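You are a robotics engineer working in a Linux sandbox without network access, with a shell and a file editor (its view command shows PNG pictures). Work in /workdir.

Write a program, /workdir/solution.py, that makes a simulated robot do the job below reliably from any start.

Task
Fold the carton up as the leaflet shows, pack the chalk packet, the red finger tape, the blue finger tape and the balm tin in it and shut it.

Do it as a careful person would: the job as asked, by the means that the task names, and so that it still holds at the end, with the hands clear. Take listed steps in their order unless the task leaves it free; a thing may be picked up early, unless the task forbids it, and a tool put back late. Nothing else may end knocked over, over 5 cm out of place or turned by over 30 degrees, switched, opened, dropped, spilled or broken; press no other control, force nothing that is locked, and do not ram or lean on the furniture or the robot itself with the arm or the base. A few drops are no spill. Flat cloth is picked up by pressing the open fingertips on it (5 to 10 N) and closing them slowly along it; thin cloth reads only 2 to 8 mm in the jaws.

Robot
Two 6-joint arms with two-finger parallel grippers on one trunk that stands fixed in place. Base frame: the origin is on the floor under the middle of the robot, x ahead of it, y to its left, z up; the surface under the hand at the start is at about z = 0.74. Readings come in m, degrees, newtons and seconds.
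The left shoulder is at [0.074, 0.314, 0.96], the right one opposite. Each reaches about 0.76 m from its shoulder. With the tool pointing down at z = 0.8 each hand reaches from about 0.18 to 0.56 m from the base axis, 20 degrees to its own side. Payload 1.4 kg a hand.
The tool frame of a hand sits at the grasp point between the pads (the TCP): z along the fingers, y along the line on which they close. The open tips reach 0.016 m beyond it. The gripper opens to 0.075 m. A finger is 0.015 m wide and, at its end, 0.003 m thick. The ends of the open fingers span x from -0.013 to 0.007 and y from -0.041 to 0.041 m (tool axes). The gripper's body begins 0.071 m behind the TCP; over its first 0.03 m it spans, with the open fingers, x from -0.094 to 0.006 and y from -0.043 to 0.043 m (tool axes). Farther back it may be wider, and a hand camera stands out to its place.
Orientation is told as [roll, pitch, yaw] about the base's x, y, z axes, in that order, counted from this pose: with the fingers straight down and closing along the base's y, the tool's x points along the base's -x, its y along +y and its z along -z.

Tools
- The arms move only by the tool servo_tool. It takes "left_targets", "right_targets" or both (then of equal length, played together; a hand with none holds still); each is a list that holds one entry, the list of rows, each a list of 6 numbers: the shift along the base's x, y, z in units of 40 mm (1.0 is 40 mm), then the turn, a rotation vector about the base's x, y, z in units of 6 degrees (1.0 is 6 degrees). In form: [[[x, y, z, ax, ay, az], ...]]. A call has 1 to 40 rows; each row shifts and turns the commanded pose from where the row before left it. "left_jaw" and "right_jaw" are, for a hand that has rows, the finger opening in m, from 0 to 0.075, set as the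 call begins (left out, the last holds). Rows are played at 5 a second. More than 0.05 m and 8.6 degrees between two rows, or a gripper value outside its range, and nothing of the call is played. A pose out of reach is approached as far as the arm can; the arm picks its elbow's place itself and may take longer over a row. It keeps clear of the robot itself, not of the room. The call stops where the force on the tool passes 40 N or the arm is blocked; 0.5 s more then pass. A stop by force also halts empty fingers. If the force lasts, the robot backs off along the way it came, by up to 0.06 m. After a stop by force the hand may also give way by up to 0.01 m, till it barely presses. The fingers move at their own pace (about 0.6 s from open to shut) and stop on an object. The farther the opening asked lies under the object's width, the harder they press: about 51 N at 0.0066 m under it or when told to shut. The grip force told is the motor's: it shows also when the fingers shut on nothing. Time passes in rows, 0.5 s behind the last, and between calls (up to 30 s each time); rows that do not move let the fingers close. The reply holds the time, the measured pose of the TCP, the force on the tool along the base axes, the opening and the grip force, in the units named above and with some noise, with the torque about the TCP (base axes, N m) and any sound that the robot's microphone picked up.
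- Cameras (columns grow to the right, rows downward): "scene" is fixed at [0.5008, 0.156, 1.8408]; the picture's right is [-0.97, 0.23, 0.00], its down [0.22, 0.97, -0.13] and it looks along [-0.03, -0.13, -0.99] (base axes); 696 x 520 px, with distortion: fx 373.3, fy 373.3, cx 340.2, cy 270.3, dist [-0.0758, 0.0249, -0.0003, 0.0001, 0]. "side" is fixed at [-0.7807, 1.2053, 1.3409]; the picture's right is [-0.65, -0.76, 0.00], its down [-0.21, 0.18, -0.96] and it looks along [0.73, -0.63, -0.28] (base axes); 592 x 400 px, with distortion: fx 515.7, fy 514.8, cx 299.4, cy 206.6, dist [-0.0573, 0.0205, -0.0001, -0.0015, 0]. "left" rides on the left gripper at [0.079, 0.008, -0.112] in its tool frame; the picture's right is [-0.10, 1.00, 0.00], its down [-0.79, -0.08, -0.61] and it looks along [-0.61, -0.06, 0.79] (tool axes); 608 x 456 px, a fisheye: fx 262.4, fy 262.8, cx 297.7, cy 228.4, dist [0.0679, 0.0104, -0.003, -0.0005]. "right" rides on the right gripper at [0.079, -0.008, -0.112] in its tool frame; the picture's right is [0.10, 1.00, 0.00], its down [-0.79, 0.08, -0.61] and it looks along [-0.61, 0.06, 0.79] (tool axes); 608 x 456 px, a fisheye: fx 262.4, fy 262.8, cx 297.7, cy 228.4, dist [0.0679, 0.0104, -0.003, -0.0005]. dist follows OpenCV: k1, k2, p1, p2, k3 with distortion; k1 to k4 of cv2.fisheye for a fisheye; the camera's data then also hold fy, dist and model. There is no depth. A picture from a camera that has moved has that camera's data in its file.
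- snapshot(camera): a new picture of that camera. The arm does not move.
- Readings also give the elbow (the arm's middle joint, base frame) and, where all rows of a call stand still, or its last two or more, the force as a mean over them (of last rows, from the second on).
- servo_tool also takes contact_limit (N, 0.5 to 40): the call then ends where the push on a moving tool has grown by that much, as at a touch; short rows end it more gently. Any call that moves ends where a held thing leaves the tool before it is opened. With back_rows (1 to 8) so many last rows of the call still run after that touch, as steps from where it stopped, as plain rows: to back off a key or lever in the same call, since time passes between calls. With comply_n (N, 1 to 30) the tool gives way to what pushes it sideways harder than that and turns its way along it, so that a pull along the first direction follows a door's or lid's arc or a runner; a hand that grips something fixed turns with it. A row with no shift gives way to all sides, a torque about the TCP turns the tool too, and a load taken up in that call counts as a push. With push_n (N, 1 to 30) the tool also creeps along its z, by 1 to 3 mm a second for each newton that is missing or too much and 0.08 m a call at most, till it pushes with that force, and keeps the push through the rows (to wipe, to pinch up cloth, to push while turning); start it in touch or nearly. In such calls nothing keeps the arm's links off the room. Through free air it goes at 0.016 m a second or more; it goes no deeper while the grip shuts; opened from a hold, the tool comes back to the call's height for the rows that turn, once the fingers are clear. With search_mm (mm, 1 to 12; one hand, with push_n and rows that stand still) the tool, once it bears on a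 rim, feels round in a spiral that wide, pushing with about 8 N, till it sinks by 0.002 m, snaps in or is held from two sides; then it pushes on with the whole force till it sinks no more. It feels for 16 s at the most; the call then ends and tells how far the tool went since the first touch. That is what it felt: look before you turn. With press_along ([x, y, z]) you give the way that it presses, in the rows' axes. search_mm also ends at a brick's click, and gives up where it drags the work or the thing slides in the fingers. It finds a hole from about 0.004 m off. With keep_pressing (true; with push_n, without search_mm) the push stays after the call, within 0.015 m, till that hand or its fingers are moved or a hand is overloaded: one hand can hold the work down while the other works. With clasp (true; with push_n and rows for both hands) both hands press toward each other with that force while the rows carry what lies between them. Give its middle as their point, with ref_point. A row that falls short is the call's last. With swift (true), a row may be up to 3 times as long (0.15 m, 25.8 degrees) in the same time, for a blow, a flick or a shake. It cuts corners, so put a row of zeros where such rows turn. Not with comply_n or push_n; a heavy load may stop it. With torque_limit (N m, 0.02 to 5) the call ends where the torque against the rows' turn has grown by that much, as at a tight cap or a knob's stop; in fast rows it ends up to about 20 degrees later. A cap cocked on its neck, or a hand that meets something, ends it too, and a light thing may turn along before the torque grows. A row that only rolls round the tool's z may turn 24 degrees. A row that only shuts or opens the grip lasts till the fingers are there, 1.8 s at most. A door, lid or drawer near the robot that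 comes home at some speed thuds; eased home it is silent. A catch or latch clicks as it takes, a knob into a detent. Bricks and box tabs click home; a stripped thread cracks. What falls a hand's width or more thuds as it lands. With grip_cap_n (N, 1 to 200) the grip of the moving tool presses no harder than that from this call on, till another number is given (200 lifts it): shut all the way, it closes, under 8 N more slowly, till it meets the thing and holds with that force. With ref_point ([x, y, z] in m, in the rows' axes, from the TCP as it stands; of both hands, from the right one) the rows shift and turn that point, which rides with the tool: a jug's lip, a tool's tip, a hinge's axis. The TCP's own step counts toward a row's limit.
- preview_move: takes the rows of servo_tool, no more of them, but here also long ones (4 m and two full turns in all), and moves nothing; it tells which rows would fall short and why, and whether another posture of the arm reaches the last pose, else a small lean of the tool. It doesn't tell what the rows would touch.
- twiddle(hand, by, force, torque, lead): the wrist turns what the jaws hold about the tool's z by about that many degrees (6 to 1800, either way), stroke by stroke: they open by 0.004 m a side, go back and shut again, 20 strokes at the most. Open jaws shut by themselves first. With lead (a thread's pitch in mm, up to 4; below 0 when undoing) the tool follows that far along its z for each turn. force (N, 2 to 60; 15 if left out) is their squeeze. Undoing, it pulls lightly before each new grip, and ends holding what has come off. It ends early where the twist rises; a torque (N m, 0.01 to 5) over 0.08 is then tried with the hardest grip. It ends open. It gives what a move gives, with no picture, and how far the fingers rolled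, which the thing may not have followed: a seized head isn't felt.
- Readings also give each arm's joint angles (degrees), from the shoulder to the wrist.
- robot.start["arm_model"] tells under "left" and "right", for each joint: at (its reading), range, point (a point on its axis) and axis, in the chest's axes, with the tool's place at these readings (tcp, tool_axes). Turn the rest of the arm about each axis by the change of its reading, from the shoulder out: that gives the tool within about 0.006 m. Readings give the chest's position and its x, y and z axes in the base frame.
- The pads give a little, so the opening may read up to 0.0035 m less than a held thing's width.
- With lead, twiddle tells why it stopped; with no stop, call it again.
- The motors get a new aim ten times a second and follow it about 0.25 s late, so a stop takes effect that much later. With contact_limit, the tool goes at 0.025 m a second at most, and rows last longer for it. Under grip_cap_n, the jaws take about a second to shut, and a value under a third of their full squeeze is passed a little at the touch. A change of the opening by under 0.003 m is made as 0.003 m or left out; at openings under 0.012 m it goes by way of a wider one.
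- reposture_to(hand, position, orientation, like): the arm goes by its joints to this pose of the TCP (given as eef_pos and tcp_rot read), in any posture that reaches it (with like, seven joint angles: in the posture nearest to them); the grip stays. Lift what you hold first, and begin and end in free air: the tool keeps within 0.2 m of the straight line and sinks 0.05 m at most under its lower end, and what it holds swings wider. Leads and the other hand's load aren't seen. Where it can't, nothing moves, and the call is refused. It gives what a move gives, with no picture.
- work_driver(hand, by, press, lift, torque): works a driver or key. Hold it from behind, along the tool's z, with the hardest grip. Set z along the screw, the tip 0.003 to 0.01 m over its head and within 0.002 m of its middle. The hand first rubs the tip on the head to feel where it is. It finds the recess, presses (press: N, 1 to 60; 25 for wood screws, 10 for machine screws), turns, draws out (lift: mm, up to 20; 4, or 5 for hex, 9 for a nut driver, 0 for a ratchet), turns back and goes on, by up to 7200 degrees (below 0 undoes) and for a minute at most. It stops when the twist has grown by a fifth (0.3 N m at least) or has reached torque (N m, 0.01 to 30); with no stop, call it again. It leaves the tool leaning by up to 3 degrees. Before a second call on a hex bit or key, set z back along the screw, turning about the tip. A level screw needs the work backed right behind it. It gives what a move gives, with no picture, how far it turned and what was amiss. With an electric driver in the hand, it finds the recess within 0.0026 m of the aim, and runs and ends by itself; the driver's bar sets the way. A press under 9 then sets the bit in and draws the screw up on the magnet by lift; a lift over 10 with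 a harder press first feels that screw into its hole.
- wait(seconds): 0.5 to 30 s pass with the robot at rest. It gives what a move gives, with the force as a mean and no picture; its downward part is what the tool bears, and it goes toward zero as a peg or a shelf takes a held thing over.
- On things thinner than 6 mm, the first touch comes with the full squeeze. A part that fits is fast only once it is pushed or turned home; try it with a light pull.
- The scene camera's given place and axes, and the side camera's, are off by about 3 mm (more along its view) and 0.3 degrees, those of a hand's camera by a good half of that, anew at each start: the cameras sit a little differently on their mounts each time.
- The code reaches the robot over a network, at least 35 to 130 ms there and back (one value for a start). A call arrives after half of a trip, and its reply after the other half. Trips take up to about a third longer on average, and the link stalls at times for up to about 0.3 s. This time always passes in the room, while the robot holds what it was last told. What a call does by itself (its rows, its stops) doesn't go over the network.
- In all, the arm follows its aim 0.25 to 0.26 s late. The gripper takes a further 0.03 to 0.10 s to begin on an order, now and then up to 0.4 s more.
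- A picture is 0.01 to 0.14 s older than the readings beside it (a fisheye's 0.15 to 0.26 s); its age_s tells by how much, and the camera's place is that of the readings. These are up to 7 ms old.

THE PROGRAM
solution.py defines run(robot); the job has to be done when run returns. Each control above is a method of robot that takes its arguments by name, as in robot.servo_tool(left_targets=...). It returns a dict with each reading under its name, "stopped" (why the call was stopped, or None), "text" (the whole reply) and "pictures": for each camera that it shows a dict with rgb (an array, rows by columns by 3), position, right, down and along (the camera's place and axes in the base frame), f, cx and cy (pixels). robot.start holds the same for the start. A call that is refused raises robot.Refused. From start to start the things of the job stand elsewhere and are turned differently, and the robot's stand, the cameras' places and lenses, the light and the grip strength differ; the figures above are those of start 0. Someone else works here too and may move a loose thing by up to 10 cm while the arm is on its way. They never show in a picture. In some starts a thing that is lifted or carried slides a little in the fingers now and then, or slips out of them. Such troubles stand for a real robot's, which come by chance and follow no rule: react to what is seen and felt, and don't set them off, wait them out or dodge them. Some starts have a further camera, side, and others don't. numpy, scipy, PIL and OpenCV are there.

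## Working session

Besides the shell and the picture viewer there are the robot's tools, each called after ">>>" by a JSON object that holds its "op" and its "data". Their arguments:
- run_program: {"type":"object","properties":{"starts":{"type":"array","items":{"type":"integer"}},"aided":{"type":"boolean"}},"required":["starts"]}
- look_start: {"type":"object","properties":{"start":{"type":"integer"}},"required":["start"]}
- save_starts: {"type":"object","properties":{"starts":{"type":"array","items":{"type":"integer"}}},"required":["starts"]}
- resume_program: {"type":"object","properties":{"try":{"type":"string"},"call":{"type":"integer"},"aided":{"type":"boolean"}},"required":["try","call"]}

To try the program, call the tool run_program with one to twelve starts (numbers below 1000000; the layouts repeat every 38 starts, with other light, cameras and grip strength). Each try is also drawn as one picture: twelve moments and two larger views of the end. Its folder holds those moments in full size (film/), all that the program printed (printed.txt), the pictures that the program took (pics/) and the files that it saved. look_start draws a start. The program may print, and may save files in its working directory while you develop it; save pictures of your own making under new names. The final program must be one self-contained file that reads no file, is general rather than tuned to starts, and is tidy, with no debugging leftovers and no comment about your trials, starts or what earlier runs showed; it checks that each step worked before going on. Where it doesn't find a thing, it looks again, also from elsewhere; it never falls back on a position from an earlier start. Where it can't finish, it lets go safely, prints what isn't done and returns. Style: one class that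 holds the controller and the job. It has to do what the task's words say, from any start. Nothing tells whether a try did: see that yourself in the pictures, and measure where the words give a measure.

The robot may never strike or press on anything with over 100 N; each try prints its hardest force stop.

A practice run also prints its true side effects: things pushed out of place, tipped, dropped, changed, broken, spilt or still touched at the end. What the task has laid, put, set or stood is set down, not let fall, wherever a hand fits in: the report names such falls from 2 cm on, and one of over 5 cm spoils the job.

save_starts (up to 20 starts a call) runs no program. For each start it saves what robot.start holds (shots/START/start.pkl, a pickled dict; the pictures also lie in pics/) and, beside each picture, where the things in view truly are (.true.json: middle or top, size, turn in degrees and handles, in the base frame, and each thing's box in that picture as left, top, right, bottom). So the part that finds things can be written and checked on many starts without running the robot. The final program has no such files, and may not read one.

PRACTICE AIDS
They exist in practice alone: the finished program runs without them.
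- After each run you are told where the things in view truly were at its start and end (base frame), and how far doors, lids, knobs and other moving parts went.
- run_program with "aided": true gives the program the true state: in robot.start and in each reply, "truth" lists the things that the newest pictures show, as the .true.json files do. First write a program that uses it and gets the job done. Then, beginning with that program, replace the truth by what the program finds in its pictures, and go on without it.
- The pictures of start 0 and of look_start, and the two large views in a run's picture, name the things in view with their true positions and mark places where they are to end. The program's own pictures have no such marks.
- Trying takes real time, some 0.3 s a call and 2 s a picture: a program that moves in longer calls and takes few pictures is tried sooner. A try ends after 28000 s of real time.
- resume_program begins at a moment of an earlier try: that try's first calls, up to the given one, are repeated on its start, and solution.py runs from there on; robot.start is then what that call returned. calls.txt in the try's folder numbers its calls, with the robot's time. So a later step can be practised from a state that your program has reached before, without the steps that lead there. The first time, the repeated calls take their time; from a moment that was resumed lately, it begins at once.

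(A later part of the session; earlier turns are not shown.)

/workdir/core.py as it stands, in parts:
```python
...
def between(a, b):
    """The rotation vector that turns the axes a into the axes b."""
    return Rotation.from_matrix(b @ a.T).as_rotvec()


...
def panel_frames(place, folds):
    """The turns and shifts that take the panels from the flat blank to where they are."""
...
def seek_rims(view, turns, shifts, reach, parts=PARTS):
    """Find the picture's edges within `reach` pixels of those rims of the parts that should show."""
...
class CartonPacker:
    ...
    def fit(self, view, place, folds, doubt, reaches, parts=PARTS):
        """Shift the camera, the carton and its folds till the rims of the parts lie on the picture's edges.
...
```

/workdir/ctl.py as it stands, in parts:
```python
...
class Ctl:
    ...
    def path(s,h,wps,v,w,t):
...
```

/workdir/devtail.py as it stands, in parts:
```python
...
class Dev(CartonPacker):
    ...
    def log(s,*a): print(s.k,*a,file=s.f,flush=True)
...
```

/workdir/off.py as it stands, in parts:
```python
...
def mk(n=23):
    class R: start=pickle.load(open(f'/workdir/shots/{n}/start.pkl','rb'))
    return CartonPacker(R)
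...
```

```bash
                self.start_ear(hand, corner, *axes, self.folds[ear])
            else:
                gap = max(0.007, gap - 0.004 * (self.folds[ear] > 65))
                self.squeeze_ear(hand, corner, *axes, min(self.folds[ear], 60), gap)

        self.persist(f"the {ear} does not stay in",
                     lambda: self.look(hand, (0.04 * sign, 0.11 * end), self.outward(hand), {ear: (-50, 120)}),
                     lambda: self.folds[ear] > 81, act, 6)

    def start_ear(self, hand, corner, ahead, inward, start):
        """Push an ear, which stands `ahead` from its corner, round to the inside with the outer finger's pad."""
        def plan(yaw, lean, tilt):
            ways = []
            for angle in np.r_[start - 17, start - 3, np.linspace(start + 5, 85, 10), 60, 30]:
                twist = np.interp(angle, [0, 50], [0, yaw])
                across = inward * cos(angle) - ahead * sin(angle)
                facing = inward * cos(twist) - ahead * sin(twist)
                turn = slant(ahead * cos(twist) + inward * sin(twist), lean, facing, tilt)
                ways.append(Way(corner + (ahead * cos(angle) + inward * sin(angle)) * 0.047
                                - across * np.interp(angle - twist, [0, 60], [0.0015, 0.007])
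                                + UP * np.interp(angle, [0, 60], [0.012, 0.02]),
                                turn, across * 2 * (1 < len(ways) < 12), finger(turn, -facing, 0.06)))
            return ways + [raised(ways[-1], TABLE + 0.065)]

        self.grip(hand, 0.06, cap=200, rows=3)
        ways = self.choose(hand, (plan(yaw, *tilts) for yaw in (35, 20, 5) for tilts in ((20, 8), (28, 8), (28, 3))))
        self.travel(hand, ways[0])
        self.move({hand: ways[1:12]}, step=0.012)
        self.move({hand: ways[12:]}, step=0.012)

    def squeeze_ear(self, hand, corner, ahead, inward, start, gap):
        """Draw an ear on round with the inner finger, and squeeze it toward its side till `gap` is left."""
        def plan(yaw, lean, tilt):
            ways = []
            for angle, opening in zip(angles, [0.055] * 5 + [0.05, 0.044, 0.034, gap]):
                twist = np.interp(angle, [40, 105], [yaw, 0])
                across = inward * cos(angle) - ahead * sin(angle)
                turn = slant(ahead * cos(twist) + inward * sin(twist), lean, X, tilt)
                ways.append(Way(corner - inward * 0.001 + (ahead * cos(angle) + inward * sin(angle)) * 0.041
                                - across * 0.006 + UP * 0.027, turn,
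                                across * np.interp(angle, [start, 70, 100, 130], [0, 1.5, 1.5, 0]),
                                finger(turn, inward, opening + 0.004)))
            return ways

        angles = [start - 25, start, 65, 80, 100, 115, 130, 145, 180 - np.degrees(np.arcsin((gap - 0.006) / 0.041))]
        self.grip(hand, 0.055, cap=200, rows=3)
        ways = self.choose(hand, (plan(yaw, *tilts) for yaw in (30, 15, 0)
                                  for tilts in ((20, 0), (28, 0), (20, -6), (28, 6), (28, 12))))
        self.travel(hand, ways[0])
        self.move({hand: ways[1:5]}, step=0.012)
        self.move({hand: ways[5:7]}, step=0.008, jaws={hand: 0.044})
        self.move({hand: ways[7:]}, step=0.008, jaws={hand: gap})
        self.move({hand: raised(ways[-1], TABLE + 0.067)}, step=0.008, jaws={hand: gap + 0.012})

    def fold_front(self):
        """The inner wall is started first, so that a finger gets under it and it leads the roll."""
        hand, clicks, folds = self.front, self.clicks, lambda *parts: sum(self.folds[part] for part in parts)

        def look():
            if self.clicks > clicks:
                self.folds.update({"front wall": 90, "wall top": 89, "inner wall": 90})
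            self.look(hand, (0, -0.12), self.robotward, dict(unsure) if self.clicks == clicks else {})

        def act(attempt):
            if folds("front wall") < 20 and folds("wall top", "inner wall") < 14:
                self.hold(self.back, (0, 0.108, CARD), 30, 24)
                self.start_fold(hand, Crease(self.at(0, -0.134, CARD / 2), -self.lidward, 0.05, self.robotward),
                                folds("wall top", "inner wall"), 11 + attempt)
                unsure["inner wall"] = 0, 50
                return
            unsure.update({"front wall": (0, 100), "inner wall": (0, 120)})
            if folds("front wall") > 80 and folds("wall top", "inner wall") > 160:
                self.press_wall_top()
                return
            self.hold(self.back, (0.01 * self.near, 0.01, CARD), 18, 22)
            if folds("front wall") < 20:
                self.lift_front()
            else:
                self.roll_front()
                self.folds.update({"front wall": 90, "wall top": 70, "inner wall": 105})

        unsure = {}
        self.persist("the inner wall's tabs do not click in", look, lambda: self.clicks > clicks, act, 10)

    def lift_front(self):
        """Get a finger under the inner wall's raised edge and push the front wall up past upright."""
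        hand, out = self.front, -self.lidward
        bends = np.cumsum([self.folds[part] for part in ("front wall", "wall top", "inner wall")])
        widths = np.array([PANELS[part].width for part in ("front wall", "wall top", "inner wall")])
        length = widths @ (cos(bends) - sin(bends)) + 0.0045
        turn = slant(self.robotward, 0, -out, 45)
        spot = finger(turn, out, JAW)
        self.travel(hand, Way(self.at(0, -0.0935 - widths @ cos(bends), 0.005), turn, spot=spot), JAW)
        self.move({hand: Way(self.at(0, -0.0815 - length, 0.005), turn, -out * 2, spot)}, step=0.01)
        self.move({hand: [Way(self.at(0, -0.0815) + rising(out, angle) * np.interp(angle, [4, 30, 100], [length, 0.072, 0.07]),
                              turn, rising(out, angle + 90) * 3.5 * min(1, angle / 20)
                              - rising(out, angle) * 2 * ramp(angle, 60, 30), spot)
                          for angle in np.linspace(8, 105, 16)]}, step=0.01)
        self.move({hand: [Way(self.at(0, y, z), turn, spot=spot) for y, z in ((-0.11, 0.07), (-0.15, 0.075), (-0.17, 0.12))]})

    def roll_front(self):
        """Roll the inner wall over the ears with the inner finger, close to its crease, and squeeze it upright."""
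        hand, inward = self.front, self.lidward

        def way(y, z, opening, force=0 * UP, tilt=25):
            turn = slant(self.robotward, 0, inward, tilt)
            return Way(self.at(0, y, z), turn, force, finger(turn, inward, opening + 0.002))

        def rolling(bend, wall, opening, force):
            top = np.clip(bend - 33, 0, 90)
            return way(-0.0815 - 0.0492 * cos(wall) + 0.0067 * sin(top) + 0.013 * sin(bend) - 0.002 * cos(bend),
                       0.0015 + 0.0492 * sin(wall) + 0.0067 * cos(top) + 0.013 * cos(bend) + 0.002 * sin(bend),
                       opening, force)

        self.travel(hand, way(-0.16, 0.12, 0.045), 0.045)
        self.move({hand: way(-0.15, 0.068, 0.045)}, step=0.012)
        self.move({hand: [way(-0.12, 0.068, 0.045), rolling(20, 90, 0.045, rising(inward, -10) * 4)]}, step=0.01)
        for bend, wall, force in (45, 90, rising(inward, -45) * 11), (65, 90, rising(inward, -65) * 13), (82, 88, -14 * UP):
            self.move({hand: rolling(bend, wall, 0.045, force)}, step=0.005)
        self.move({hand: rolling(90, 88, 0.026, -14 * UP)}, step=0.005, jaws={hand: 0.026})
        for z, tilt in (0.044, 22), (0.036, 15), (0.026, 8):
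            self.move({hand: way(-0.083 + 0.026 * cos(tilt), z, 0.026, -13 * UP, tilt)}, step=0.005)
        for z, opening in (0.02, 0.016), (0.016, 0.009):
            self.move({hand: Way(self.at(0, -0.078, z), slant(self.robotward), -8 * UP)}, step=0.006, jaws={hand: opening})
        for opening in 0.009, 0.03, 0.06:
            self.grip(hand, opening, rows=4)
        self.rise(hand, TABLE + 0.1)

    def press_wall_top(self):
        """Press the rolled wall down till its tabs click into the base."""
        hand, turn = self.front, slant(self.outward(self.front))
        self.withdraw(self.back)
        self.travel(hand, Way(self.at(0, -0.077, 0.06), turn), 0)
        for force in 7, 16, 26:
            self.move({hand: Way(self.at(0, -0.077, 0.053), turn, -force * UP)})

    def crease_lid(self):
        """The wings and the flap need the table behind the lid, so they are creased while it lies flat."""
        for sign in -self.near, self.near:
            self.crease_wing(sign)
        self.crease_flap()

    def crease_wing(self, sign):
        hand, wing = self.back, f"{SIDE_NAMES[sign]} wing"

        def act(attempt):
            if self.folds[wing] < 17:
                self.withdraw(self.front)
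                self.start_fold(hand, self.crease(wing, (0, 0.22), self.lidward), self.folds[wing], 11 + attempt)
            else:
                self.hold(self.front, (0, 0.16, CARD), 30, 22)
                self.swing(hand, self.crease(wing, (0, 0.245), self.lidward), min(self.folds[wing], 75), 168, 14,
                           10 * (self.folds[wing] > 70))

        self.persist(f"the lid's {wing} does not stay up",
                     lambda: self.look(hand, (0.03 * sign, 0.26), self.lidward, {wing: (0, 120)}),
                     lambda: self.folds[wing] > 88.5, act, 7)

    def crease_flap(self):
        """The flap is left short of square: its spring against the front wall is what keeps the lid shut."""
        hand, end = self.back, 110

        def act(attempt):
            nonlocal end
            crease, angle = self.crease("flap", (0, 0), self.robotward), self.folds["flap"]
            if angle < 17:
                self.withdraw(self.front)
                self.start_fold(hand, crease, angle, 11 + attempt)
            else:
                end = min(140, end + (56 - angle) / 0.6 * (angle > 38))
                self.hold(self.front, (0, 0.195, CARD), 30, 22)
                self.swing(hand, crease, angle, end, tilt=35, leans=(0, 12), opening=0.04)

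        self.persist("the flap does not stay up", lambda: self.look(hand, (0, 0.32), self.robotward, {"flap": (0, 100)}),
                     lambda: self.folds["flap"] > 49, act, 7)

    def fold_back(self):
        def look():
            self.look_at_lid(self.back, {"back wall": (0, 70)})

        def act(_):
            self.hold(self.front, (0, -0.01, CARD), 20, 22)
            if self.folds["back wall"] < 10:
                self.lift_lid()
            else:
                self.push_back_wall()

        self.persist("the back wall does not come up", look, lambda: self.folds["back wall"] > 30, act, 5)

    def look_at_lid(self, hand, unsure):
        """Look at the raised lid from behind it, or from over the front wall."""
        spot, tilt = ((0, 0.3, 0.17), 20) if hand == self.back else ((0, -0.05, 0.12), 35)
        self.travel(hand, Way(self.at(*spot), slant(self.robotward, 10, -self.outward(hand), tilt)), JAW)
        self.note(self.view(hand), unsure)

    def lift_lid(self):
        """Lift the lid by its near wing, so that it stays high enough for a finger to get under it."""
        hand, lidward, turn = self.back, self.lidward, slant(self.lidward)

        def way(angle, force=0):
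            at = self.at(0.09 * self.near, 0.0815, CARD / 2) + rising(lidward, angle) * 0.12 + rising(lidward, angle + 90) * 0.018
            return Way(at, turn, force * (rising(lidward, angle + 90) * 2.5 + rising(lidward, angle) * 2))

        self.travel(hand, way(self.folds["back wall"]), 0.04)
        self.grip(hand, 0, cap=10)
        self.move({hand: [way(angle, 1) for angle in np.arange(8, 61, 8.5)]}, step=0.01)
        self.move({hand: [way(angle) for angle in (50, 40, 30)]}, step=0.01)
        self.grip(hand, 0.04, cap=200)
        self.move({hand: Way(way(30).at + 0.07 * UP - 0.03 * lidward, turn)})

    def on_lid(self, wall, lid, distance):
        """A point of the lid's outside and the way to push there, with the back wall and the lid at these angles."""
        inward = rising(self.lidward, wall + lid + 90)
        return (self.at(0, 0.0815, CARD / 2) + rising(self.lidward, wall) * 0.049
                + rising(self.lidward, wall + lid) * distance - inward * 0.002), inward

    def push_back_wall(self):
        """Push the lid up from below till the back wall stands, and hold it so till the crease has set."""
        hand, lidward = self.back, self.lidward
        turn = slant(self.robotward, 0, -lidward, 45)
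        spot = finger(turn, lidward, JAW)
        under = self.on_lid(self.folds["back wall"], self.folds["lid"], 0.153)[0]
        under[2] = max(TABLE + 0.006, under[2] - 0.028)
        self.travel(hand, Way(under + lidward * 0.04, turn, spot=spot), JAW)
        self.move({hand: Way(under - lidward * 0.018, turn, spot=spot)}, step=0.015)
        steps = [self.on_lid(angle, 5, 0.128) for angle in (*range(15, 86, 10), 93)]
        self.lead(hand, [(Way(at, turn, spot=spot), inward) for at, inward in steps], 1.5, 5)
        self.call("wait", seconds=15)
        self.move({hand: [Way(self.on_lid(angle, 0, 0.128)[0], turn, spot=spot) for angle in range(80, 29, -10)]}, step=0.01)
        self.move({hand: Way(self.at(0, 0.32, 0.1), turn, spot=spot)})
        self.folds["back wall"] = 42
EOF
cat > src/g_pack.py <<'EOF'
    # ------------------------------------------------------------------ the things

    def in_the_way(self, name, point, places):
        """Whether the item, at this point, would be under the blank or the fingers at its edge, at any of its places."""
        for place in places:
            x, y = (about(UP, -place[2]) @ np.r_[point[:2] - place[:2], 0])[:2]
            if np.hypot(max(0, abs(x) - 0.135), max(0, y - 0.31, -0.17 - y)) < ITEMS[name].radius + 0.045:
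                return True
        return False

    def make_room(self):
        """Set aside the things that lie where the carton is to be slid and folded, and slide it there."""
        self.route = [self.place + np.r_[self.far_bench[:2] - self.place[:2], wrap(self.bench[2] - self.place[2])] * part
                      for part in np.linspace(0.2, 1, 5)] + [self.bench]
        for name in sorted(ITEMS, key=self.distance):
            if name not in self.items:
                self.search(name)
            self.persist(f"the {name} cannot be moved out of the way", lambda: None,
                         lambda: not self.in_the_way(name, self.items[name], self.route), lambda _: self.set_aside(name), 5)
        self.bring(self.far_bench)
        self.route = [self.bench]

    def distance(self, name):
        """How far the item lies from its arm's foot."""
        return np.linalg.norm(self.items.get(name, TABLE_MIDDLE)[:2] - self.arms[ITEMS[name].hand].points[0, :2])

    def homeward(self, hand, point):
        return unit(np.r_[self.arms[hand].points[0, :2] - point[:2], 0])

    def search(self, name):
        """Look for an item with the scene camera, and failing that with the hands' cameras."""
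        self.find_items(self.overview(), [name])
        for (hand, side), y, x in product(HANDS.items(), (0.34, 0.18), (0.3, 0.47)):
            if name not in self.items:
                self.withdraw(self.other(hand))
                self.travel(hand, Way(np.array([x, side * y, TABLE + 0.17]), slant(-X, 20)), JAW)
                self.find_items([self.view(hand)], [name])
        if name not in self.items:
            raise Fault(f"the {name} is nowhere to be seen")

    def grasps(self, name, lean, skews):
        """The ways of taking the item, with this lean, that keep the hand off the other things."""
        item, place = ITEMS[name], self.items[name]
        homeward = self.homeward(item.hand, place)
        if item.round:
            cameras = [about(UP, angle) @ homeward for angle in (0, 30, -30, 60, -60, 90, -90)]
        else:
            lengthwise = about(UP, place[2]) @ X
            cameras = [about(UP, skew) @ lengthwise * sign for skew in skews for sign in (1, -1)]
            cameras = [camera for camera in cameras if camera @ homeward > -0.3]
        point = np.r_[place[:2], TABLE + 0.006]
        ways = [Way(point + 0.005 * camera * (lean > 45), slant(camera, lean)) for camera in cameras]
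        return [way for way in ways if self.spares(name, way)]

    def spares(self, name, way):
        """Whether the low parts of the hand stay clear of the other items."""
        low = hull(way)[hull(way)[:, 2] < TABLE + 0.045, :2]
        return all(np.linalg.norm(low - place[:2], axis=1).min() > ITEMS[other].radius + 0.012
                   for other, place in self.items.items() if other != name)

    def reachable(self, hand, way):
        return self.comfortable(hand, [raised(way, TABLE + 0.055), way], elbow=28)

    def close_look(self, name):
        """Find the item anew from just over it; someone may have moved it."""
        hand = ITEMS[name].hand
        self.withdraw(self.other(hand))
        for _ in range(3):
            place, homeward = self.items[name], self.homeward(hand, self.items[name])
            over = (Way(np.r_[place[:2], TABLE + 0.09] + homeward * short, slant(homeward, lean))
                    for lean, short in ((10, 0), (25, 0.01), (35, 0.04), (45, 0.08), (45, 0.16)))
            self.travel(hand, self.choose(hand, ([way] for way in over))[0], JAW)
            seen = self.find_item(self.view(hand), name, place, 0.13, 0.002)[1]
            if seen is None:
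                self.search(name)
                continue
            self.items[name] = seen
            if np.linalg.norm((seen - place)[:2]) < 0.04:
                return
        raise Fault(f"the {name} is not to be seen from close by")

    def carry(self, name, take, put):
        """Take the item at one point of a path and set it down at another; tells whether it got there."""
        hand = ITEMS[name].hand

        def held():
            return 0.04 < self.width(hand) < 0.058

        self.travel(hand, take, JAW)
        self.grip(hand, 0, cap=9, rows=7)
        if held():
            self.rise(hand, TABLE + 0.03)
        if held():
            self.travel(hand, raised(put, self.clearance(take.at, put.at)))
        if held():
            self.move({hand: put}, step=0.008)
        arrived = held()
        self.grip(hand, self.width(hand) + 0.011 if arrived else JAW, cap=200, rows=4)
        self.rise(hand, TABLE + 0.07)
        if arrived:
            self.items[name] = np.r_[put.at[:2], np.degrees(np.arctan2(put.turn[1, 1], put.turn[0, 1])) + 90]
        return arrived

    def free_spots(self, name):
        """Places on the bare table, in easy reach and out of the way, nearest to the item first."""
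        hand = ITEMS[name].hand
        bare = cv2.erode(self.ground.astype(np.uint8), np.ones((19, 19))) > 0
        spots = TABLE_GRID[::3, ::3][bare[::3, ::3]]
        reach = np.linalg.norm((spots - self.arms[hand].points[0])[:, :2], axis=1)
        spots = spots[(reach < 0.53) & (spots[:, 0] > 0.33) & (spots[:, 1] > self.wall + 0.08)]
        for other, place in self.items.items():
            if other != name:
                spots = spots[np.linalg.norm(spots[:, :2] - place[:2], axis=1) > ITEMS[other].radius + 0.075]
        spots = spots[np.argsort(np.linalg.norm(spots[:, :2] - self.items[name][:2], axis=1))]
        return [spot for spot in spots if not any(self.in_the_way(name, spot + 0.012 * way, self.route)
                                                  for way in (X, Y, -X, -Y))][:40:4]

    def set_aside(self, name):
        """Move the item to a free spot, from where it is easily taken."""
        self.close_look(name)
        hand, spots = ITEMS[name].hand, self.free_spots(name)
        for skews, lean in product(([0], [12, -12], [24, -24]), (5, 20, 35, 44, 48)):
            take = next((way for way in self.grasps(name, lean, skews) if self.reachable(hand, way)), None)
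            for spot in spots if take else []:
                put = Way(spot + (take.at[2] - TABLE - 0.001) * UP, slant(self.homeward(hand, spot), lean))
                if self.spares(name, put) and self.reachable(hand, put):
                    return self.carry(name, take, put)
        if ITEMS[name].round:
            raise Fault(f"the {name} is out of reach")
        self.nudge(name)

    def nudge(self, name):
        """Turn the packet, which lies crosswise and far off, by pushing one end at its near corner."""
        hand, place = ITEMS[name].hand, self.items[name]
        homeward, along = self.homeward(hand, place), about(UP, place[2]) @ X
        along *= np.sign(along @ homeward)
        across = np.cross(UP, along) * np.sign(np.cross(UP, along) @ homeward)
        corner = np.r_[place[:2], TABLE + 0.008] + across * 0.014 - along * 0.0375
        ways = self.choose(hand, ([Way(corner + along * push, slant(homeward, lean)) for push in (-0.015, 0.035)]
                                  for lean in (30, 40, 47)))
        self.travel(hand, ways[0], 0)
        self.move({hand: ways[1]}, step=0.005)

    def pack(self):
        for name in ITEMS:
            self.pack_item(name)

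    def slot(self, name):
        x, y = ITEMS[name].slot
        return np.r_[self.place[:2], TABLE] - x * self.robotward + y * self.lidward * -self.near

    def pack_item(self, name):
        item, hand = ITEMS[name], ITEMS[name].hand

        def look():
            self.withdraw(self.other(hand))
            self.look_at_lid(hand, {}) if False else None
            self.look_in(hand)

        def packed():
            seen = self.find_item(self.inside, name, self.slot(name), 0.03, 0.001)[1]
            if seen is not None:
                self.items[name] = seen
            return seen is not None

        def act(_):
            self.close_look(name)
            for lean in 8, 17, 26:
                camera = self.outward(hand) if item.round else self.robotward
                put = Way(self.slot(name) + (0.005 + CARD) * UP, slant(camera, lean))
                take = next((way for way in self.grasps(name, lean, [0]) if self.reachable(hand, way)), None)
                if take and self.reachable(hand, put):
                    return self.carry(name, take, put)
            self.set_aside(name)

        self.persist(f"the {name} does not get into the carton", look, packed, act, 7)

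    def look_in(self, hand):
        turn = slant(self.robotward, 5, -self.outward(hand), 15)
        self.travel(hand, Way(self.at(0, 0, 0.12) + self.outward(hand) * 0.01 - self.robotward * 0.02, turn), JAW)
        self.inside = self.view(hand)
        self.note(self.inside, {})
EOF
sed -i '/self.look_at_lid(hand, {}) if False else None/d' src/g_pack.py
cat > src/h_shut.py <<'EOF'
    # ------------------------------------------------------------------ shutting

    def shut(self):
        def done():
            return self.folds["back wall"] > 83 and self.folds["back wall"] + self.folds["lid"] > 175

        def act(_):
            self.close_lid()
            self.folds.update({"back wall": 89, "lid": 93, "flap": 86})

        self.withdraw(self.back)
        self.persist("the lid does not stay shut", lambda: self.look_at_lid(self.front, {}), done, act, 3)

    def close_lid(self):
        """The back hand folds the lid over between its fingers; the front one leads the flap in behind the wall."""
        front, back, lidward = self.front, self.back, self.lidward

        def pushing(wall, lid, distance, tilt):
            at, inward = self.on_lid(wall, lid, distance)
            turn = slant(self.robotward, 0, -lidward, tilt)
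            return Way(at, turn, spot=finger(turn, -lidward, JAW + 0.002)), inward

        def guiding(y, z):
            return Way(self.at(0, y, z), slant(self.robotward, 0, lidward, 17))

        self.hold(front, (-0.055 * self.near, -0.079, 0.053), 55, 20)
        way = pushing(self.folds["back wall"], self.folds["lid"], 0.128, 45)[0]
        self.travel(back, way._replace(at=way.at + lidward * 0.06), JAW)
        self.move({back: way})
        force = self.lead(back, [pushing(wall, 5, 0.125, 45) for wall in (55, 70, 80, 90)], 1.5, 5)
        force = self.lead(back, [pushing(90, *step) for step in (
            (20, 0.12, 45), (34, 0.11, 45), (44, 0.085, 45), (52, 0.066, 42), (60, 0.064, 36), (65, 0.064, 32))],
            force, 8, slack=0.003)
        post = raised(self.aim(front), 0)
        self.move({front: [post, post._replace(at=post.at - lidward * 0.04 + UP * 0.012), guiding(-0.115, 0.078)]}, step=0.01)
        push = self.lead(front, [(guiding(y, z), lidward) for y, z in (
            (-0.098, 0.078), (-0.09, 0.075), (-0.082, 0.071), (-0.076, 0.068), (-0.07, 0.066))], 0, 6, slack=0.002)
        for lid, z in (68, 0.058), (71, 0.055), (76, 0.055), (80, 0.055):
            self.move({front: guiding(-0.07, z)._replace(force=lidward * push)}, step=0.005)
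            force = self.lead(back, [pushing(90, lid, 0.064, 32)], force, 14, slack=0.002)
        self.move({front: [guiding(-0.07, 0.06), guiding(-0.12, 0.065), guiding(-0.15, 0.09)]}, step=0.01)
        self.rise(back, TABLE + 0.085)
        turn = slant(self.robotward, 0, -lidward, 25)
        self.move({back: Way(self.at(0, -0.035, 0.11), turn)}, jaws={back: 0})
        self.move({back: [Way(self.at(0, -0.035, 0.07), turn), Way(self.at(0, -0.035, 0.054), turn, -8 * UP - lidward)]},
                  step=0.006)
        self.rise(back, TABLE + 0.12)
        self.withdraw(back)


def run(robot):
    CartonPacker(robot).work()
EOF
python3 - <<'EOF'
def sub(f,a,b):
    s=open(f).read(); assert s.count(a)==1,(f,a,s.count(a)); open(f,'w').write(s.replace(a,b))
sub('/workdir/src/a_shape.py','SIDES = {"right": 1, "left": -1}','''SIDE_NAMES = {1: "right", -1: "left"}
# Where a crease is worked: a point on it, the way out over the flat card, the card's width, the camera's side.
Crease = namedtuple("Crease", "at out width camera")''')
sub('/workdir/src/a_shape.py','for name, sign in SIDES.items():','for sign, name in SIDE_NAMES.items():')
EOF
cat > devtail.py <<'EOF'
import pickle, os, glob, traceback, time as _time
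np.set_printoptions(precision=3,suppress=True,linewidth=200)
def _name(n): return n[7:].replace('lid flap','flap').replace('lid wing','wing')
def _ab(n): return ''.join(w[0] for w in n.split())
_SKIP=('robot','f','inside')
class Dev(CartonPacker):
    """Logs, saves pictures and states; the truth (if aided) is only logged."""
    def __init__(s,robot,res=None):
        s.f=open('log.txt','w'); s.k=0; s.truth=[]; s.ang={}; s.tplace=None; s.off=np.zeros(2); s.t0=_time.time(); s.stage=''
        if res:
            d=glob.glob(f'/workdir/runs/{res[0]:03d}_*')[0]; s.__dict__.update(pickle.load(open(glob.glob(f'{d}/st_{res[1]:04d}*.pkl')[0],'rb'))); s.robot=robot; s.t0=_time.time()
        else: super().__init__(robot)
    def log(s,*a): print(s.k,*a,file=s.f,flush=True)
    def mark(s,name):
        s.log('####',name,f"t={s.now['time']:.0f} real={_time.time()-s.t0:.0f}"); pickle.dump({k:v for k,v in vars(s).items() if k not in _SKIP},open(f'st_{s.k:04d}.pkl','wb'))
    def call(s,control,**a):
        s.k+=1; r=super().call(control,**a)
        if control=='preview_move':
            if 'would fall' in r['text']: s.short=' '.join(r['text'].split())[:200]; print(s.k,s.short,file=open('short.txt','a'))
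        else: print(s.k,control,r['text'],file=open('texts.txt','a'))
        if r.get('stopped'): s.log('!! STOP',r['stopped'])
        for l in re.findall('heard:.*',r['text']): s.log('   SOUND',l)
        if control=='snapshot':
            c=a['camera']; s.file=f'p{s.k:04d}{c[:2]}'; cv2.imwrite(s.file+'.png',r['pictures'][c]['rgb'][...,::-1]); s.truth=r.get('truth') or []
            s.pic={k:v for k,v in r['pictures'][c].items() if k!='rgb'}
            s.ang.update({_name(t['name']):t['now'] for t in s.truth if 'now' in t})
            for t in s.truth:
                if t['name']=='carton': s.tplace=np.r_[t['centre'][:2],t['yaw']]; s.ttilt=t['tilt']
        return r
    def view(s,camera):
        v=super().view(camera)
        pickle.dump(dict(c=camera,view={k:x for k,x in vars(v).items() if k!='colour'},table=s.table_colour.get(camera,TABLE_COLOUR),truth=s.truth,ang=s.ang,tplace=s.tplace,place=s.place,folds=s.folds,items=s.items,
            q=s.joints(camera)-FLEX*s.load(camera) if camera in HANDS else None,pose=s.pose(camera) if camera in HANDS else None),open(s.file+'.pkl','wb'))
        return v
    def note(s,view,unsure):
        pickle.dump(unsure,open(s.file+'.uns','wb'))
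        try: super().note(view,unsure)
        finally:
            o=f'  {s.file[-2:]} {s.place[:2].round(3)} {s.place[2]:.1f} q={s.quality[0]:.0f},{s.quality[1]:.2f}'
            if s.tplace is not None: o+=f' e={np.r_[(s.place[:2]-s.tplace[:2]-s.off)*1e3,wrap(s.place[2]-s.tplace[2])].round(1)}'+(f' TILT{s.ttilt}' if s.ttilt>1 else '')
            seen={_name(t['name']) for t in s.truth if 'now' in t}
            s.log(o,*[f"{_ab(p)}={s.folds[p]:.0f}"+(f'/{s.ang[p]:.0f}' if p in seen else '') for p in PARTS if p in unsure or p in seen and abs(s.ang[p]-s.folds[p])>5])
    def survey(s):
        super().survey()
        if s.tplace is not None: s.off=s.place[:2]-s.tplace[:2]
        s.log('survey',s.place,'off',s.off*1e3,f'edge {s.edge:.3f} wall {s.wall:.3f}',{k[:4]:v.round(2) for k,v in s.items.items()})
    def plan_work(s):
        super().plan_work(); s.log(f'foot {s.foot:.3f} bench',s.bench,s.far_bench)
    def calibrate(s,hand):
        r=super().calibrate(hand); s.log('calibrated',hand,r,np.sqrt((s.misfit**2).mean(0)).round(1),np.degrees(s.arms[hand].error[:6]).round(1),(s.arms[hand].error[[10,11,12,17,18,19]]*1e3).round(1)); return r
    def find_item(s,view,name,*a):
        r=super().find_item(view,name,*a); e=''
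        T=[t for t in s.truth if t['name'] in name]
        if T and r[1] is not None:
            t=min(T,key=lambda t:np.linalg.norm(t['centre'][:2]-r[1][:2])); e=f"e={((r[1][:2]-t['centre'][:2]-s.off)*1e3).round()} z={t['centre'][2]} tilt={t['tilt']}"
        if view.fisheye: s.log('   item',name[:4],f'{r[0]:.2f}',r[1],e)
        return r
    def recover(s):
        import sys; x=sys.exc_info()[1]
        if x: s.log('!! FAULT',repr(x),[(f.name,f.lineno) for f in traceback.extract_tb(x.__traceback__)][1:],getattr(s,'short','') if 'short' in str(x) or 'reach' in str(x) else '')
        super().recover()
    def play(s,plans,*a,**k):
        super().play(plans,*a,**k)
        for h in plans:
            t=s.arms[h].spot; w=s.aim(h,t); p=s.place_of(h,t); q=p
            if s.place is not None: q=about(UP,-s.place[2])@(p-np.r_[s.place[:2],TABLE])
            print(s.k,h[0],(q*1e3).round(),'err',((p-w.at)*1e3).round(1),'dr',np.degrees(between(w.turn,s.pose(h)[1])).round(),'F',s.push(h,t).round(),'w',round(s.width(h)*1e3,1),'g',s.now[h+'_gripper_force'],file=open('moves.txt','a'))
def _traced(name,marks):
    def f(s,*a,**k):
        if marks: s.mark(name+' '+' '.join(str(x) for x in a if isinstance(x,(str,int))))
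        else: s.log(' >',name,*[x if isinstance(x,str) else round(float(x),3) for x in a if isinstance(x,(str,int,float))])
        return getattr(CartonPacker,name)(s,*a,**k)
    setattr(Dev,name,f)
for _n in 'make_room bring fold_side fold_ear fold_front crease_wing crease_flap fold_back pack_item shut'.split(): _traced(_n,True)
for _n in 'start_fold swing start_ear squeeze_ear lift_front roll_front press_wall_top lift_lid push_back_wall set_aside nudge carry search close_lid'.split(): _traced(_n,False)
def _flat(c):
    n=lambda:c.near
    return [('get_bearings',c.get_bearings),('make_room',c.make_room),('far',lambda:c.fold_side(-n())),('bring',lambda:c.bring(c.bench)),('near',lambda:c.fold_side(n())),
      ('be1',lambda:(c.withdraw(c.front),c.fold_ear(c.back,n()))),('be2',lambda:c.fold_ear(c.back,-n())),('fe1',lambda:(c.withdraw(c.back),c.fold_ear(c.front,n()))),('fe2',lambda:c.fold_ear(c.front,-n())),
      ('front',c.fold_front),('w1',lambda:c.crease_wing(-n())),('w2',lambda:c.crease_wing(n())),('flap',c.crease_flap),('back',c.fold_back)]+[(k[:4].strip(),lambda k=k:c.pack_item(k)) for k in ITEMS]+[('shut',c.shut)]
def dev(robot,res=None,first=None,last=None):
    c=Dev(robot,res)
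    try:
        if not first and not last: c.work()
        else:
            L=_flat(c); names=[k for k,_ in L]
            for k,f in L[names.index(first or names[0]):names.index(last or names[-1])+1]: f()
        c.mark('end')
    except Exception as x: c.log('EXC',[(f.name,f.lineno) for f in traceback.extract_tb(x.__traceback__)],repr(x))
    c.call('snapshot',camera='scene'); c.log('truth',{_ab(k):round(v) for k,v in c.ang.items()})
EOF
cat > go.sh <<'EOF'
#!/bin/bash
# go.sh FIRST LAST [RUN CALL]   (FIRST/LAST may be -)
cd /workdir; F=$([ "$1" = - ] && echo None || echo "'$1'"); L=$([ "$2" = - ] && echo None || echo "'$2'")
cat x_extra.py > e1.py 2>/dev/null
echo "def run(robot): dev(robot,$([ -n "$3" ] && echo "($3,$4)" || echo None),$F,$L)" >> e1.py
python3 build.py e1.py
EOF
cat > lg.sh <<'EOF'
#!/bin/bash
# lg.sh nLines [run]
cd /workdir; if [ -n "$2" ]; then D=$(ls -d runs/$(printf %03d $2)_*); else D=$(ls -d runs/*|tail -1); fi; echo $D
sed -E 's/\. +/ /g; s/\.\]/]/g; s/\[ +/[/g; s/ +\]/]/g; s/ +/ /g; s/array//g; s/\b0\./\./g' $D/log.txt | cut -c1-${W:-230} | tail -n $1
EOF
mv x_prim.py old/x_prim_ctx7.py; touch x_extra.py; ./go.sh - get_bearings && echo ok; python3 -m pyflakes core.py 2>/dev/null | head
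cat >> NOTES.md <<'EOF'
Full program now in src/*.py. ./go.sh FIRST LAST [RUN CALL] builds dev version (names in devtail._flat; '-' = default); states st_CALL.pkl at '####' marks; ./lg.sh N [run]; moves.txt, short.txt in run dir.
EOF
```

```text
ok
```

>>> {"op": "run_program", "data": {"starts": [23,4], "aided": true}}

```text
start 23: the program ran to its end; ended at 548 s after 607 calls; force stops 0; side effects: none; picture: runs/069_start23/film.png
truly, at the start (base frame, m): carton middle [0.348, 0.058, 0.741], turned -174.0 degrees; chalk packet middle [0.317, 0.348, 0.752], turned -179.0 degrees; carton inside top [0.348, 0.057, 0.743], turned -174.0 degrees; finger tape middle [0.357, 0.425, 0.75], turned -7.0 degrees; finger tape middle [0.62, -0.343, 0.75], turned 4.0 degrees; balm tin middle [0.534, -0.228, 0.75], turned 34.0 degrees; carton inner wall middle [0.332, 0.219, 0.741], turned to -0.0 degrees (shut 90.0, open 0.0); carton wall top middle [0.335, 0.192, 0.741], turned to -0.0 degrees (shut 90.0, open 0.0); carton front wall middle [0.338, 0.164, 0.741], turned to -0.0 degrees (shut 90.0, open 0.0); carton left front ear middle [0.458, 0.177, 0.741], turned to -0.0 degrees (shut 90.0, open 0.0); carton right back ear middle [0.238, -0.059, 0.741], turned to 0.0 degrees (shut 90.0, open 0.0); carton right front ear middle [0.217, 0.153, 0.741], turned to -0.0 degrees (shut 90.0, open 0.0); carton right lid wing middle [0.259, -0.162, 0.741], turned to 0.0 degrees (shut 90.0, open 0.0); carton back wall middle [0.359, -0.047, 0.741], turned to -0.0 degrees (shut 90.0, open 0.0); carton right side middle [0.228, 0.046, 0.741], turned to 0.0 degrees (shut 90.0, open 0.0); carton lid middle [0.369, -0.148, 0.741], turned to 0.0 degrees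 (shut 90.0, open 0.0)
truly, at the end (base frame, m): carton middle [0.348, 0.058, 0.741], turned -174.0 degrees; chalk packet middle [0.317, 0.348, 0.752], turned -179.0 degrees; carton inside top [0.348, 0.057, 0.743], turned -174.0 degrees; finger tape middle [0.357, 0.425, 0.75], turned -7.0 degrees; finger tape middle [0.62, -0.343, 0.75], turned 4.0 degrees; balm tin middle [0.534, -0.228, 0.75], turned 34.0 degrees; carton inner wall middle [0.332, 0.219, 0.741], turned to -0.0 degrees (shut 90.0, open 0.0); carton lid flap middle [0.378, -0.244, 0.741], turned to 0.0 degrees (shut 90.0, open 0.0); carton wall top middle [0.335, 0.192, 0.741], turned to -0.0 degrees (shut 90.0, open 0.0); carton front wall middle [0.338, 0.164, 0.741], turned to -0.0 degrees (shut 90.0, open 0.0); carton right lid wing middle [0.259, -0.162, 0.741], turned to 0.0 degrees (shut 90.0, open 0.0); carton right front ear middle [0.217, 0.153, 0.741], turned to -0.0 degrees (shut 90.0, open 0.0); carton lid middle [0.369, -0.148, 0.741], turned to 0.0 degrees (shut 90.0, open 0.0); carton left front ear middle [0.458, 0.177, 0.741], turned to -0.0 degrees (shut 90.0, open 0.0); carton left lid wing middle [0.479, -0.14, 0.741], turned to 0.0 degrees (shut 90.0, open 0.0); carton right back ear middle [0.238, -0.059, 0.741], turned to 0.0 degrees (shut 90.0, open 0.0)
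truly, parts that move: carton inner wall turns from 90 (shut) to 0 (open) degrees: -0 at the start, -0 to -0 on the way, -0 at the end; carton wall top turns from 90 (shut) to 0 (open) degrees: -0 at the start, -0 to -0 on the way, -0 at the end; carton front wall turns from 90 (shut) to 0 (open) degrees: -0 at the start, -0 to -0 on the way, -0 at the end; carton left front ear turns from 90 (shut) to 0 (open) degrees: -0 at the start, -0 to -0 on the way, -0 at the end; carton right back ear turns from 90 (shut) to 0 (open) degrees: 0 at the start, 0 to 0 on the way, 0 at the end; carton right front ear turns from 90 (shut) to 0 (open) degrees: -0 at the start, -0 to -0 on the way, -0 at the end; carton right lid wing turns from 90 (shut) to 0 (open) degrees: 0 at the start, 0 to 0 on the way, 0 at the end; carton back wall turns from 90 (shut) to 0 (open) degrees: -0 at the start, -0 to -0 on the way, -0 at the end

start 4: the program ran to its end; ended at 309 s after 355 calls; force stops 0; side effects: none; picture: runs/069_start4/film.png
truly, at the start (base frame, m): carton middle [0.32, 0.058, 0.741], turned -21.0 degrees; chalk packet middle [0.251, 0.404, 0.752], turned 102.0 degrees; carton inside top [0.321, 0.059, 0.743], turned -21.0 degrees; finger tape middle [0.37, 0.428, 0.75], turned -145.0 degrees; finger tape middle [0.35, -0.219, 0.75], turned 111.0 degrees; balm tin middle [0.452, -0.323, 0.75], turned 29.0 degrees; carton wall top middle [0.271, -0.067, 0.741], turned to -0.0 degrees (shut 90.0, open 0.0); carton front wall middle [0.282, -0.041, 0.741], turned to -0.0 degrees (shut 90.0, open 0.0); carton inner wall middle [0.261, -0.093, 0.741], turned to 0.0 degrees (shut 90.0, open 0.0); carton right front ear middle [0.394,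 -0.087, 0.741], turned to -0.0 degrees (shut 90.0, open 0.0); carton right side middle [0.433, 0.013, 0.741], turned to 0.0 degrees (shut 90.0, open 0.0); carton left lid wing middle [0.294, 0.294, 0.741], turned to 0.0 degrees (shut 90.0, open 0.0); carton lid middle [0.396, 0.251, 0.741], turned to 0.0 degrees (shut 90.0, open 0.0); carton left back ear middle [0.246, 0.2, 0.741], turned to 0.0 degrees (shut 90.0, open 0.0); carton back wall middle [0.359, 0.156, 0.741], turned to -0.0 degrees (shut 90.0, open 0.0); carton left front ear middle [0.168, 0.002, 0.741], turned to -0.0 degrees (shut 90.0, open 0.0)
truly, at the end (base frame, m): carton middle [0.32, 0.058, 0.741], turned -21.0 degrees; chalk packet middle [0.251, 0.404, 0.752], turned 102.0 degrees; carton inside top [0.321, 0.059, 0.743], turned -21.0 degrees; finger tape middle [0.37, 0.428, 0.75], turned -145.0 degrees; finger tape middle [0.35, -0.219, 0.75], turned 111.0 degrees; balm tin middle [0.452, -0.323, 0.75], turned 29.0 degrees; carton right side middle [0.433, 0.013, 0.741], turned to 0.0 degrees (shut 90.0, open 0.0); carton right back ear middle [0.472, 0.112, 0.741], turned to 0.0 degrees (shut 90.0, open 0.0); carton back wall middle [0.359, 0.156, 0.741], turned to -0.0 degrees (shut 90.0, open 0.0); carton right lid wing middle [0.5, 0.213, 0.741], turned to 0.0 degrees (shut 90.0, open 0.0); carton lid middle [0.396, 0.251, 0.741], turned to 0.0 degrees (shut 90.0, open 0.0); carton front wall middle [0.282, -0.041, 0.741], turned to -0.0 degrees (shut 90.0, open 0.0); carton right front ear middle [0.394, -0.087, 0.741], turned to -0.0 degrees (shut 90.0, open 0.0); carton left side middle [0.207, 0.102, 0.741], turned to 0.0 degrees (shut 90.0, open 0.0); carton left back ear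 middle [0.246, 0.2, 0.741], turned to 0.0 degrees (shut 90.0, open 0.0); carton wall top middle [0.271, -0.067, 0.741], turned to -0.0 degrees (shut 90.0, open 0.0)
truly, parts that move: carton wall top turns from 90 (shut) to 0 (open) degrees: -0 at the start, -0 to -0 on the way, -0 at the end; carton front wall turns from 90 (shut) to 0 (open) degrees: -0 at the start, -0 to -0 on the way, -0 at the end; carton inner wall turns from 90 (shut) to 0 (open) degrees: 0 at the start, 0 to 0 on the way, 0 at the end; carton right front ear turns from 90 (shut) to 0 (open) degrees: -0 at the start, -0 to -0 on the way, -0 at the end; carton right side turns from 90 (shut) to 0 (open) degrees: 0 at the start, 0 to 0 on the way, 0 at the end; carton left lid wing turns from 90 (shut) to 0 (open) degrees: 0 at the start, 0 to 0 on the way, 0 at the end; carton lid turns from 90 (shut) to 0 (open) degrees: 0 at the start, 0 to 0 on the way, 0 at the end; carton left back ear turns from 90 (shut) to 0 (open) degrees: 0 at the start, 0 to 0 on the way, 0 at the end
```

```bash
cd /workdir && ./lg.sh 20 69; ./lg.sh 20 70
```

```text
runs/069_start23 runs/069_start4

sed: read error on runs/069_start23: Is a directory
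ls: cannot access 'runs/070_*': No such file or directory
sed: can't read /log.txt: No such file or directory
```

```bash
cd /workdir && cat > lg.sh <<'EOF'
#!/bin/bash
# lg.sh nLines [run [start]]   (G=pattern filters)
cd /workdir; R=$(printf %03d ${2:-$((10#$(ls runs|tail -1|cut -c1-3)))})
for D in runs/${R}_start${3:-*}; do echo $D
sed -E 's/\. +/ /g; s/\.\]/]/g; s/\[ +/[/g; s/ +\]/]/g; s/ +/ /g; s/array//g; s/\b0\.([0-9])/.\1/g' $D/log.txt | grep -E "${G:-.}" | cut -c1-${W:-230} | tail -n $1; done
EOF
./lg.sh 20
```

```text
runs/069_start23
6 survey [.342 .067 185.707] off [-5.949 8.936] edge .190 wall -.490 {'red ': ([.35, .44, 0]), 'chal': ([.31, .36, 180]), 'blue': ([.62, -.34, 0]), 'balm': ([.53, -.22, 0])}
6 foot .605 bench [.4 .055 180] [.4 .055 180]
98 calibrated left True [1.3 1.4 .9 1.4 2.2 2.6] [-.7 .7 1.2 1.2 -.5 .5] [8 4.3 -1.5 -1.2 2 .3]
188 calibrated right False [2.1 1.3 1.1 2.2 2.5 3.9] [-.5 -.3 -.1 .6 -1 -1.4] [-2.4 11.1 -2.9 -1.1 .2 -.3]
200 survey [.342 .067 185.706] off [-5.919 8.926] edge .190 wall -.490 {'red ': ([.35, .44, 0]), 'chal': ([.31, .36, 180]), 'blue': ([.62, -.34, 0]), 'balm': ([.53, -.22, 0])}
200 foot .605 bench [.4 .055 180] [.4 .055 180]
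284 calibrated left False [12.3 5.7 5.5 3.4 4.3 4.9] [-.6 1.6 3.8 -2.2 -.4 .5] [9 3.4 13.5 -1.5 2.9 -.9]
390 calibrated right False [1.9 1.4 1.1 2.3 2 3.9] [-.6 .1 .4 -.1 -.9 -1.7] [-2.7 11.2 0 -1.4 .8 -.5]
402 survey [.342 .067 185.724] off [-5.983 8.812] edge .190 wall -.490 {'red ': ([.35, .44, 0]), 'chal': ([.31, .36, 180]), 'blue': ([.62, -.34, 0]), 'balm': ([.53, -.22, 0])}
402 foot .605 bench [.4 .055 180] [.4 .055 180]
502 calibrated left False [10 6.1 3.2 2.4 6.3 2.8] [-1.1 .6 7.9 -6.1 -.8 .1] [12.3 -2.8 26 -1 2.6 -5.8]
604 calibrated right False [4.2 1.5 1.4 2.3 4 5.6] [-.6 .5 -.6 .9 -1 -1.6] [-2.7 11.2 -3.3 -1.2 .7 -.3]
606 EXC [('dev', 1636), ('get_bearings', 858), ('persist', 414)] Fault('the cameras do not agree on where the carton is')
607 truth {'rw': 0, 'fw': 0, 'wt': 0, 'rfe': 0, 'l': 0, 'iw': 0, 'rbe': 0, 'rs': 0, 'bw': 0, 'f': 0, 'lfe': 0, 'lw': 0, 'ls': 0, 'lbe': 0}
runs/069_start4
6 survey [.316 .053 338.717] off [-4.402 -4.964] edge .160 wall -.555 {'chal': ([.25, .4 , 102]), 'blue': ([.35, -.22, 0]), 'balm': ([.45, -.33, 0])}
6 foot .540 bench [.39 -.055 0] [.385 -.055 0]
354 EXC [('dev', 1636), ('get_bearings', 858), ('persist', 410), ('learn', 855), ('calibrate', 1599)] AttributeError("'Dev' object has no attribute 'misfit'")
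355 truth {'iw': 0, 'bw': 0, 'wt': 0, 'lbe': 0, 'ls': 0, 'fw': 0, 'rfe': 0, 'l': 0, 'lw': 0, 'lfe': 0, 'f': 0, 'rw': 0, 'rs': 0, 'rbe': 0}
```

```bash
cd /workdir && wc -l core.py src/*.py | tail -12; cat > tr.py <<'EOF'
from off import *
import glob,time,os
def load(f):
    d=pickle.load(open(f,'rb')); rgb=cv2.imread(f[:-3]+'png')[...,::-1]
    light=np.log(cv2.GaussianBlur(rgb.astype(np.float32),(0,0),.7)+2)
    v=SimpleNamespace(**d['view']); v.colour=np.dstack([light[...,0]-light[...,1],light[...,2]-light[...,1],light.mean(2)])-d['table']; v.rgb=rgb
    d['unsure']=pickle.load(open(f[:-3]+'uns','rb')) if os.path.exists(f[:-3]+'uns') else None
    return v,d
def draw(v,place,folds,sc=1,text=''):
    im=np.ascontiguousarray(np.clip(255*(v.rgb[...,::-1]/255.)**.75,0,255).astype(np.uint8)); im=cv2.resize(im,None,fx=sc,fy=sc,interpolation=cv2.INTER_CUBIC)
    s=seek_rims(v,*panel_frames(place,folds),2)
    if s:
        for p,f,cl in zip(s.pixels,s.found,s.clear): cv2.circle(im,tuple(((p+.5)*sc).astype(int).tolist()),1,(0,255,0) if f>.5 else (0,0,255) if cl>.5 else (255,0,0),-1)
    cv2.putText(im,text,(3,16),0,.55,(0,255,255),1)
    return im
def sheet(ims,cols,out='m1.png',sc=1):
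    H=max(i.shape[0] for i in ims);W=max(i.shape[1] for i in ims)
    ims=[cv2.copyMakeBorder(i,0,H-i.shape[0],0,W-i.shape[1],0) for i in ims]
    while len(ims)%cols: ims.append(ims[0]*0)
    cv2.imwrite(out,cv2.resize(np.vstack([np.hstack(ims[i:i+cols]) for i in range(0,len(ims),cols)]),None,fx=sc,fy=sc,interpolation=cv2.INTER_AREA))
EOF
cat > t1.py <<'EOF'
from tr import *
c=mk(23); ims=[]
for f in sorted(glob.glob('runs/069_start23/p0*ri.pkl'))[:20]:
    v,d=load(f); e0,a0=v.eye,v.axes
    g=c.fit(v,d['place'],d['folds'],[.01,3,0,0,0],(20,14,10,6,3,2))[2]
    print(f[-11:-4],g,np.round(c.quality,2),((v.eye-e0)*1e3).round(1),np.degrees(between(a0,v.axes)).round(1),np.degrees(d['q']).round())
    ims.append(draw(v,d['place'],d['folds'],text=f[-11:-4]))
sheet(ims,5,sc=.55)
EOF
python3 t1.py
```

```text
  1547 core.py
   114 src/a_head.py
   246 src/a_shape.py
    51 src/b_class.py
   240 src/c_arm.py
   203 src/d_see.py
   107 src/e_about.py
   344 src/f_fold.py
   181 src/g_pack.py
    52 src/h_shut.py
  3085 total
p0104ri True [148.58   0.94] [-7.1 -1.7 -3.4] [-1.6  0.2  1.7] [ 39.  31. 112.  -7.  89.  53.]
p0108ri True [184.39   0.78] [-4.4  8.6 -3.1] [0.5 0.6 0.2] [ 29.  15. 119.  15.  74. -66.]
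p0112ri True [181.75   0.95] [ 1.5 -7.9 -0.3] [-1.5 -0.5  2.6] [ 41.  25. 114.  14.  91.  43.]
p0116ri True [144.18   0.77] [ 1.4 -3.8  0.4] [-0.  -0.1 -0. ] [ 39.  50.  67.  48.  84. -35.]
p0120ri True [236.28   0.81] [ 0.7 -3.9  0.6] [-0.1  0.1  2.9] [ 26.  20. 103.  41.  94.   0.]
p0124ri True [245.06   0.85] [ 2.5 -5.7  5.8] [-0.2  2.1  2.1] [ 48.  14. 114.  46. 122.  41.]
p0128ri True [126.26   0.75] [ 3.4 -0.  -4.2] [-0.5 -0.2 -0.8] [ 59.  48.  66.  50. 107. -27.]
p0132ri True [219.01   0.84] [-2.3 -2.1 -0.9] [-1.1 -0.9  0.7] [  6.   1. 142.   6.  59.  19.]
p0136ri True [213.14   0.8 ] [ 0.6 -2.2 -4.3] [ 0.3 -1.8 -1.7] [  5.  40.  85.  66.  45. -41.]
p0140ri True [254.2    0.82] [-0.8  0.5 -0.4] [ 0.6  0.8 -0.5] [ 29.   2. 125.  39.  83. -58.]
p0144ri True [260.71   0.98] [ 1.8  0.5 -0.7] [-0.1  0.5 -0.1] [ 48.  34.  88.  75. 118.  78.]
p0148ri True [203.39   0.81] [-2.9  2.3 -3.3] [-0.7 -0.5 -1.2] [47. 41. 70. 61. 98. -5.]
p0152ri True [184.54   0.8 ] [-1.4  0.   1.1] [-1.5  0.2  0.8] [25. 42. 81. 36. 69. -7.]
p0156ri True [129.09   0.78] [ 0.  -1.  -0.3] [0.4 1.2 0.1] [ 39.  48.  66.  37.  96. -16.]
p0160ri True [147.81   0.73] [3.7 0.3 1.7] [-0.6 -1.1 -0.2] [ 44.  46.  76.  62.  66. -24.]
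p0164ri True [253.09   0.77] [ 0.8  0.8 -0.7] [-0.2 -0.2  1.4] [  6.  34.  87.  61.  55. -15.]
p0168ri True [265.22   0.83] [-1.8 -1.9 -0.2] [ 0.   1.1 -0.9] [ 35.  47.  70.  50.  84. -76.]
p0172ri True [119.58   0.78] [ 2.9 -1.9 -0.1] [-1.   0.1  1.9] [ 43.  54.  60.  41.  93. -24.]
p0176ri True [225.65   0.65] [ 2.8  3.2 -1.1] [-0.1 -0.8  0.5] [ 23.  34.  88.  61.  78. -33.]
p0180ri True [194.68   0.94] [-1.4 -0.6  1. ] [-0.7  0.2  0.9] [ 26.  20. 104.  27.  79.  40.]
```

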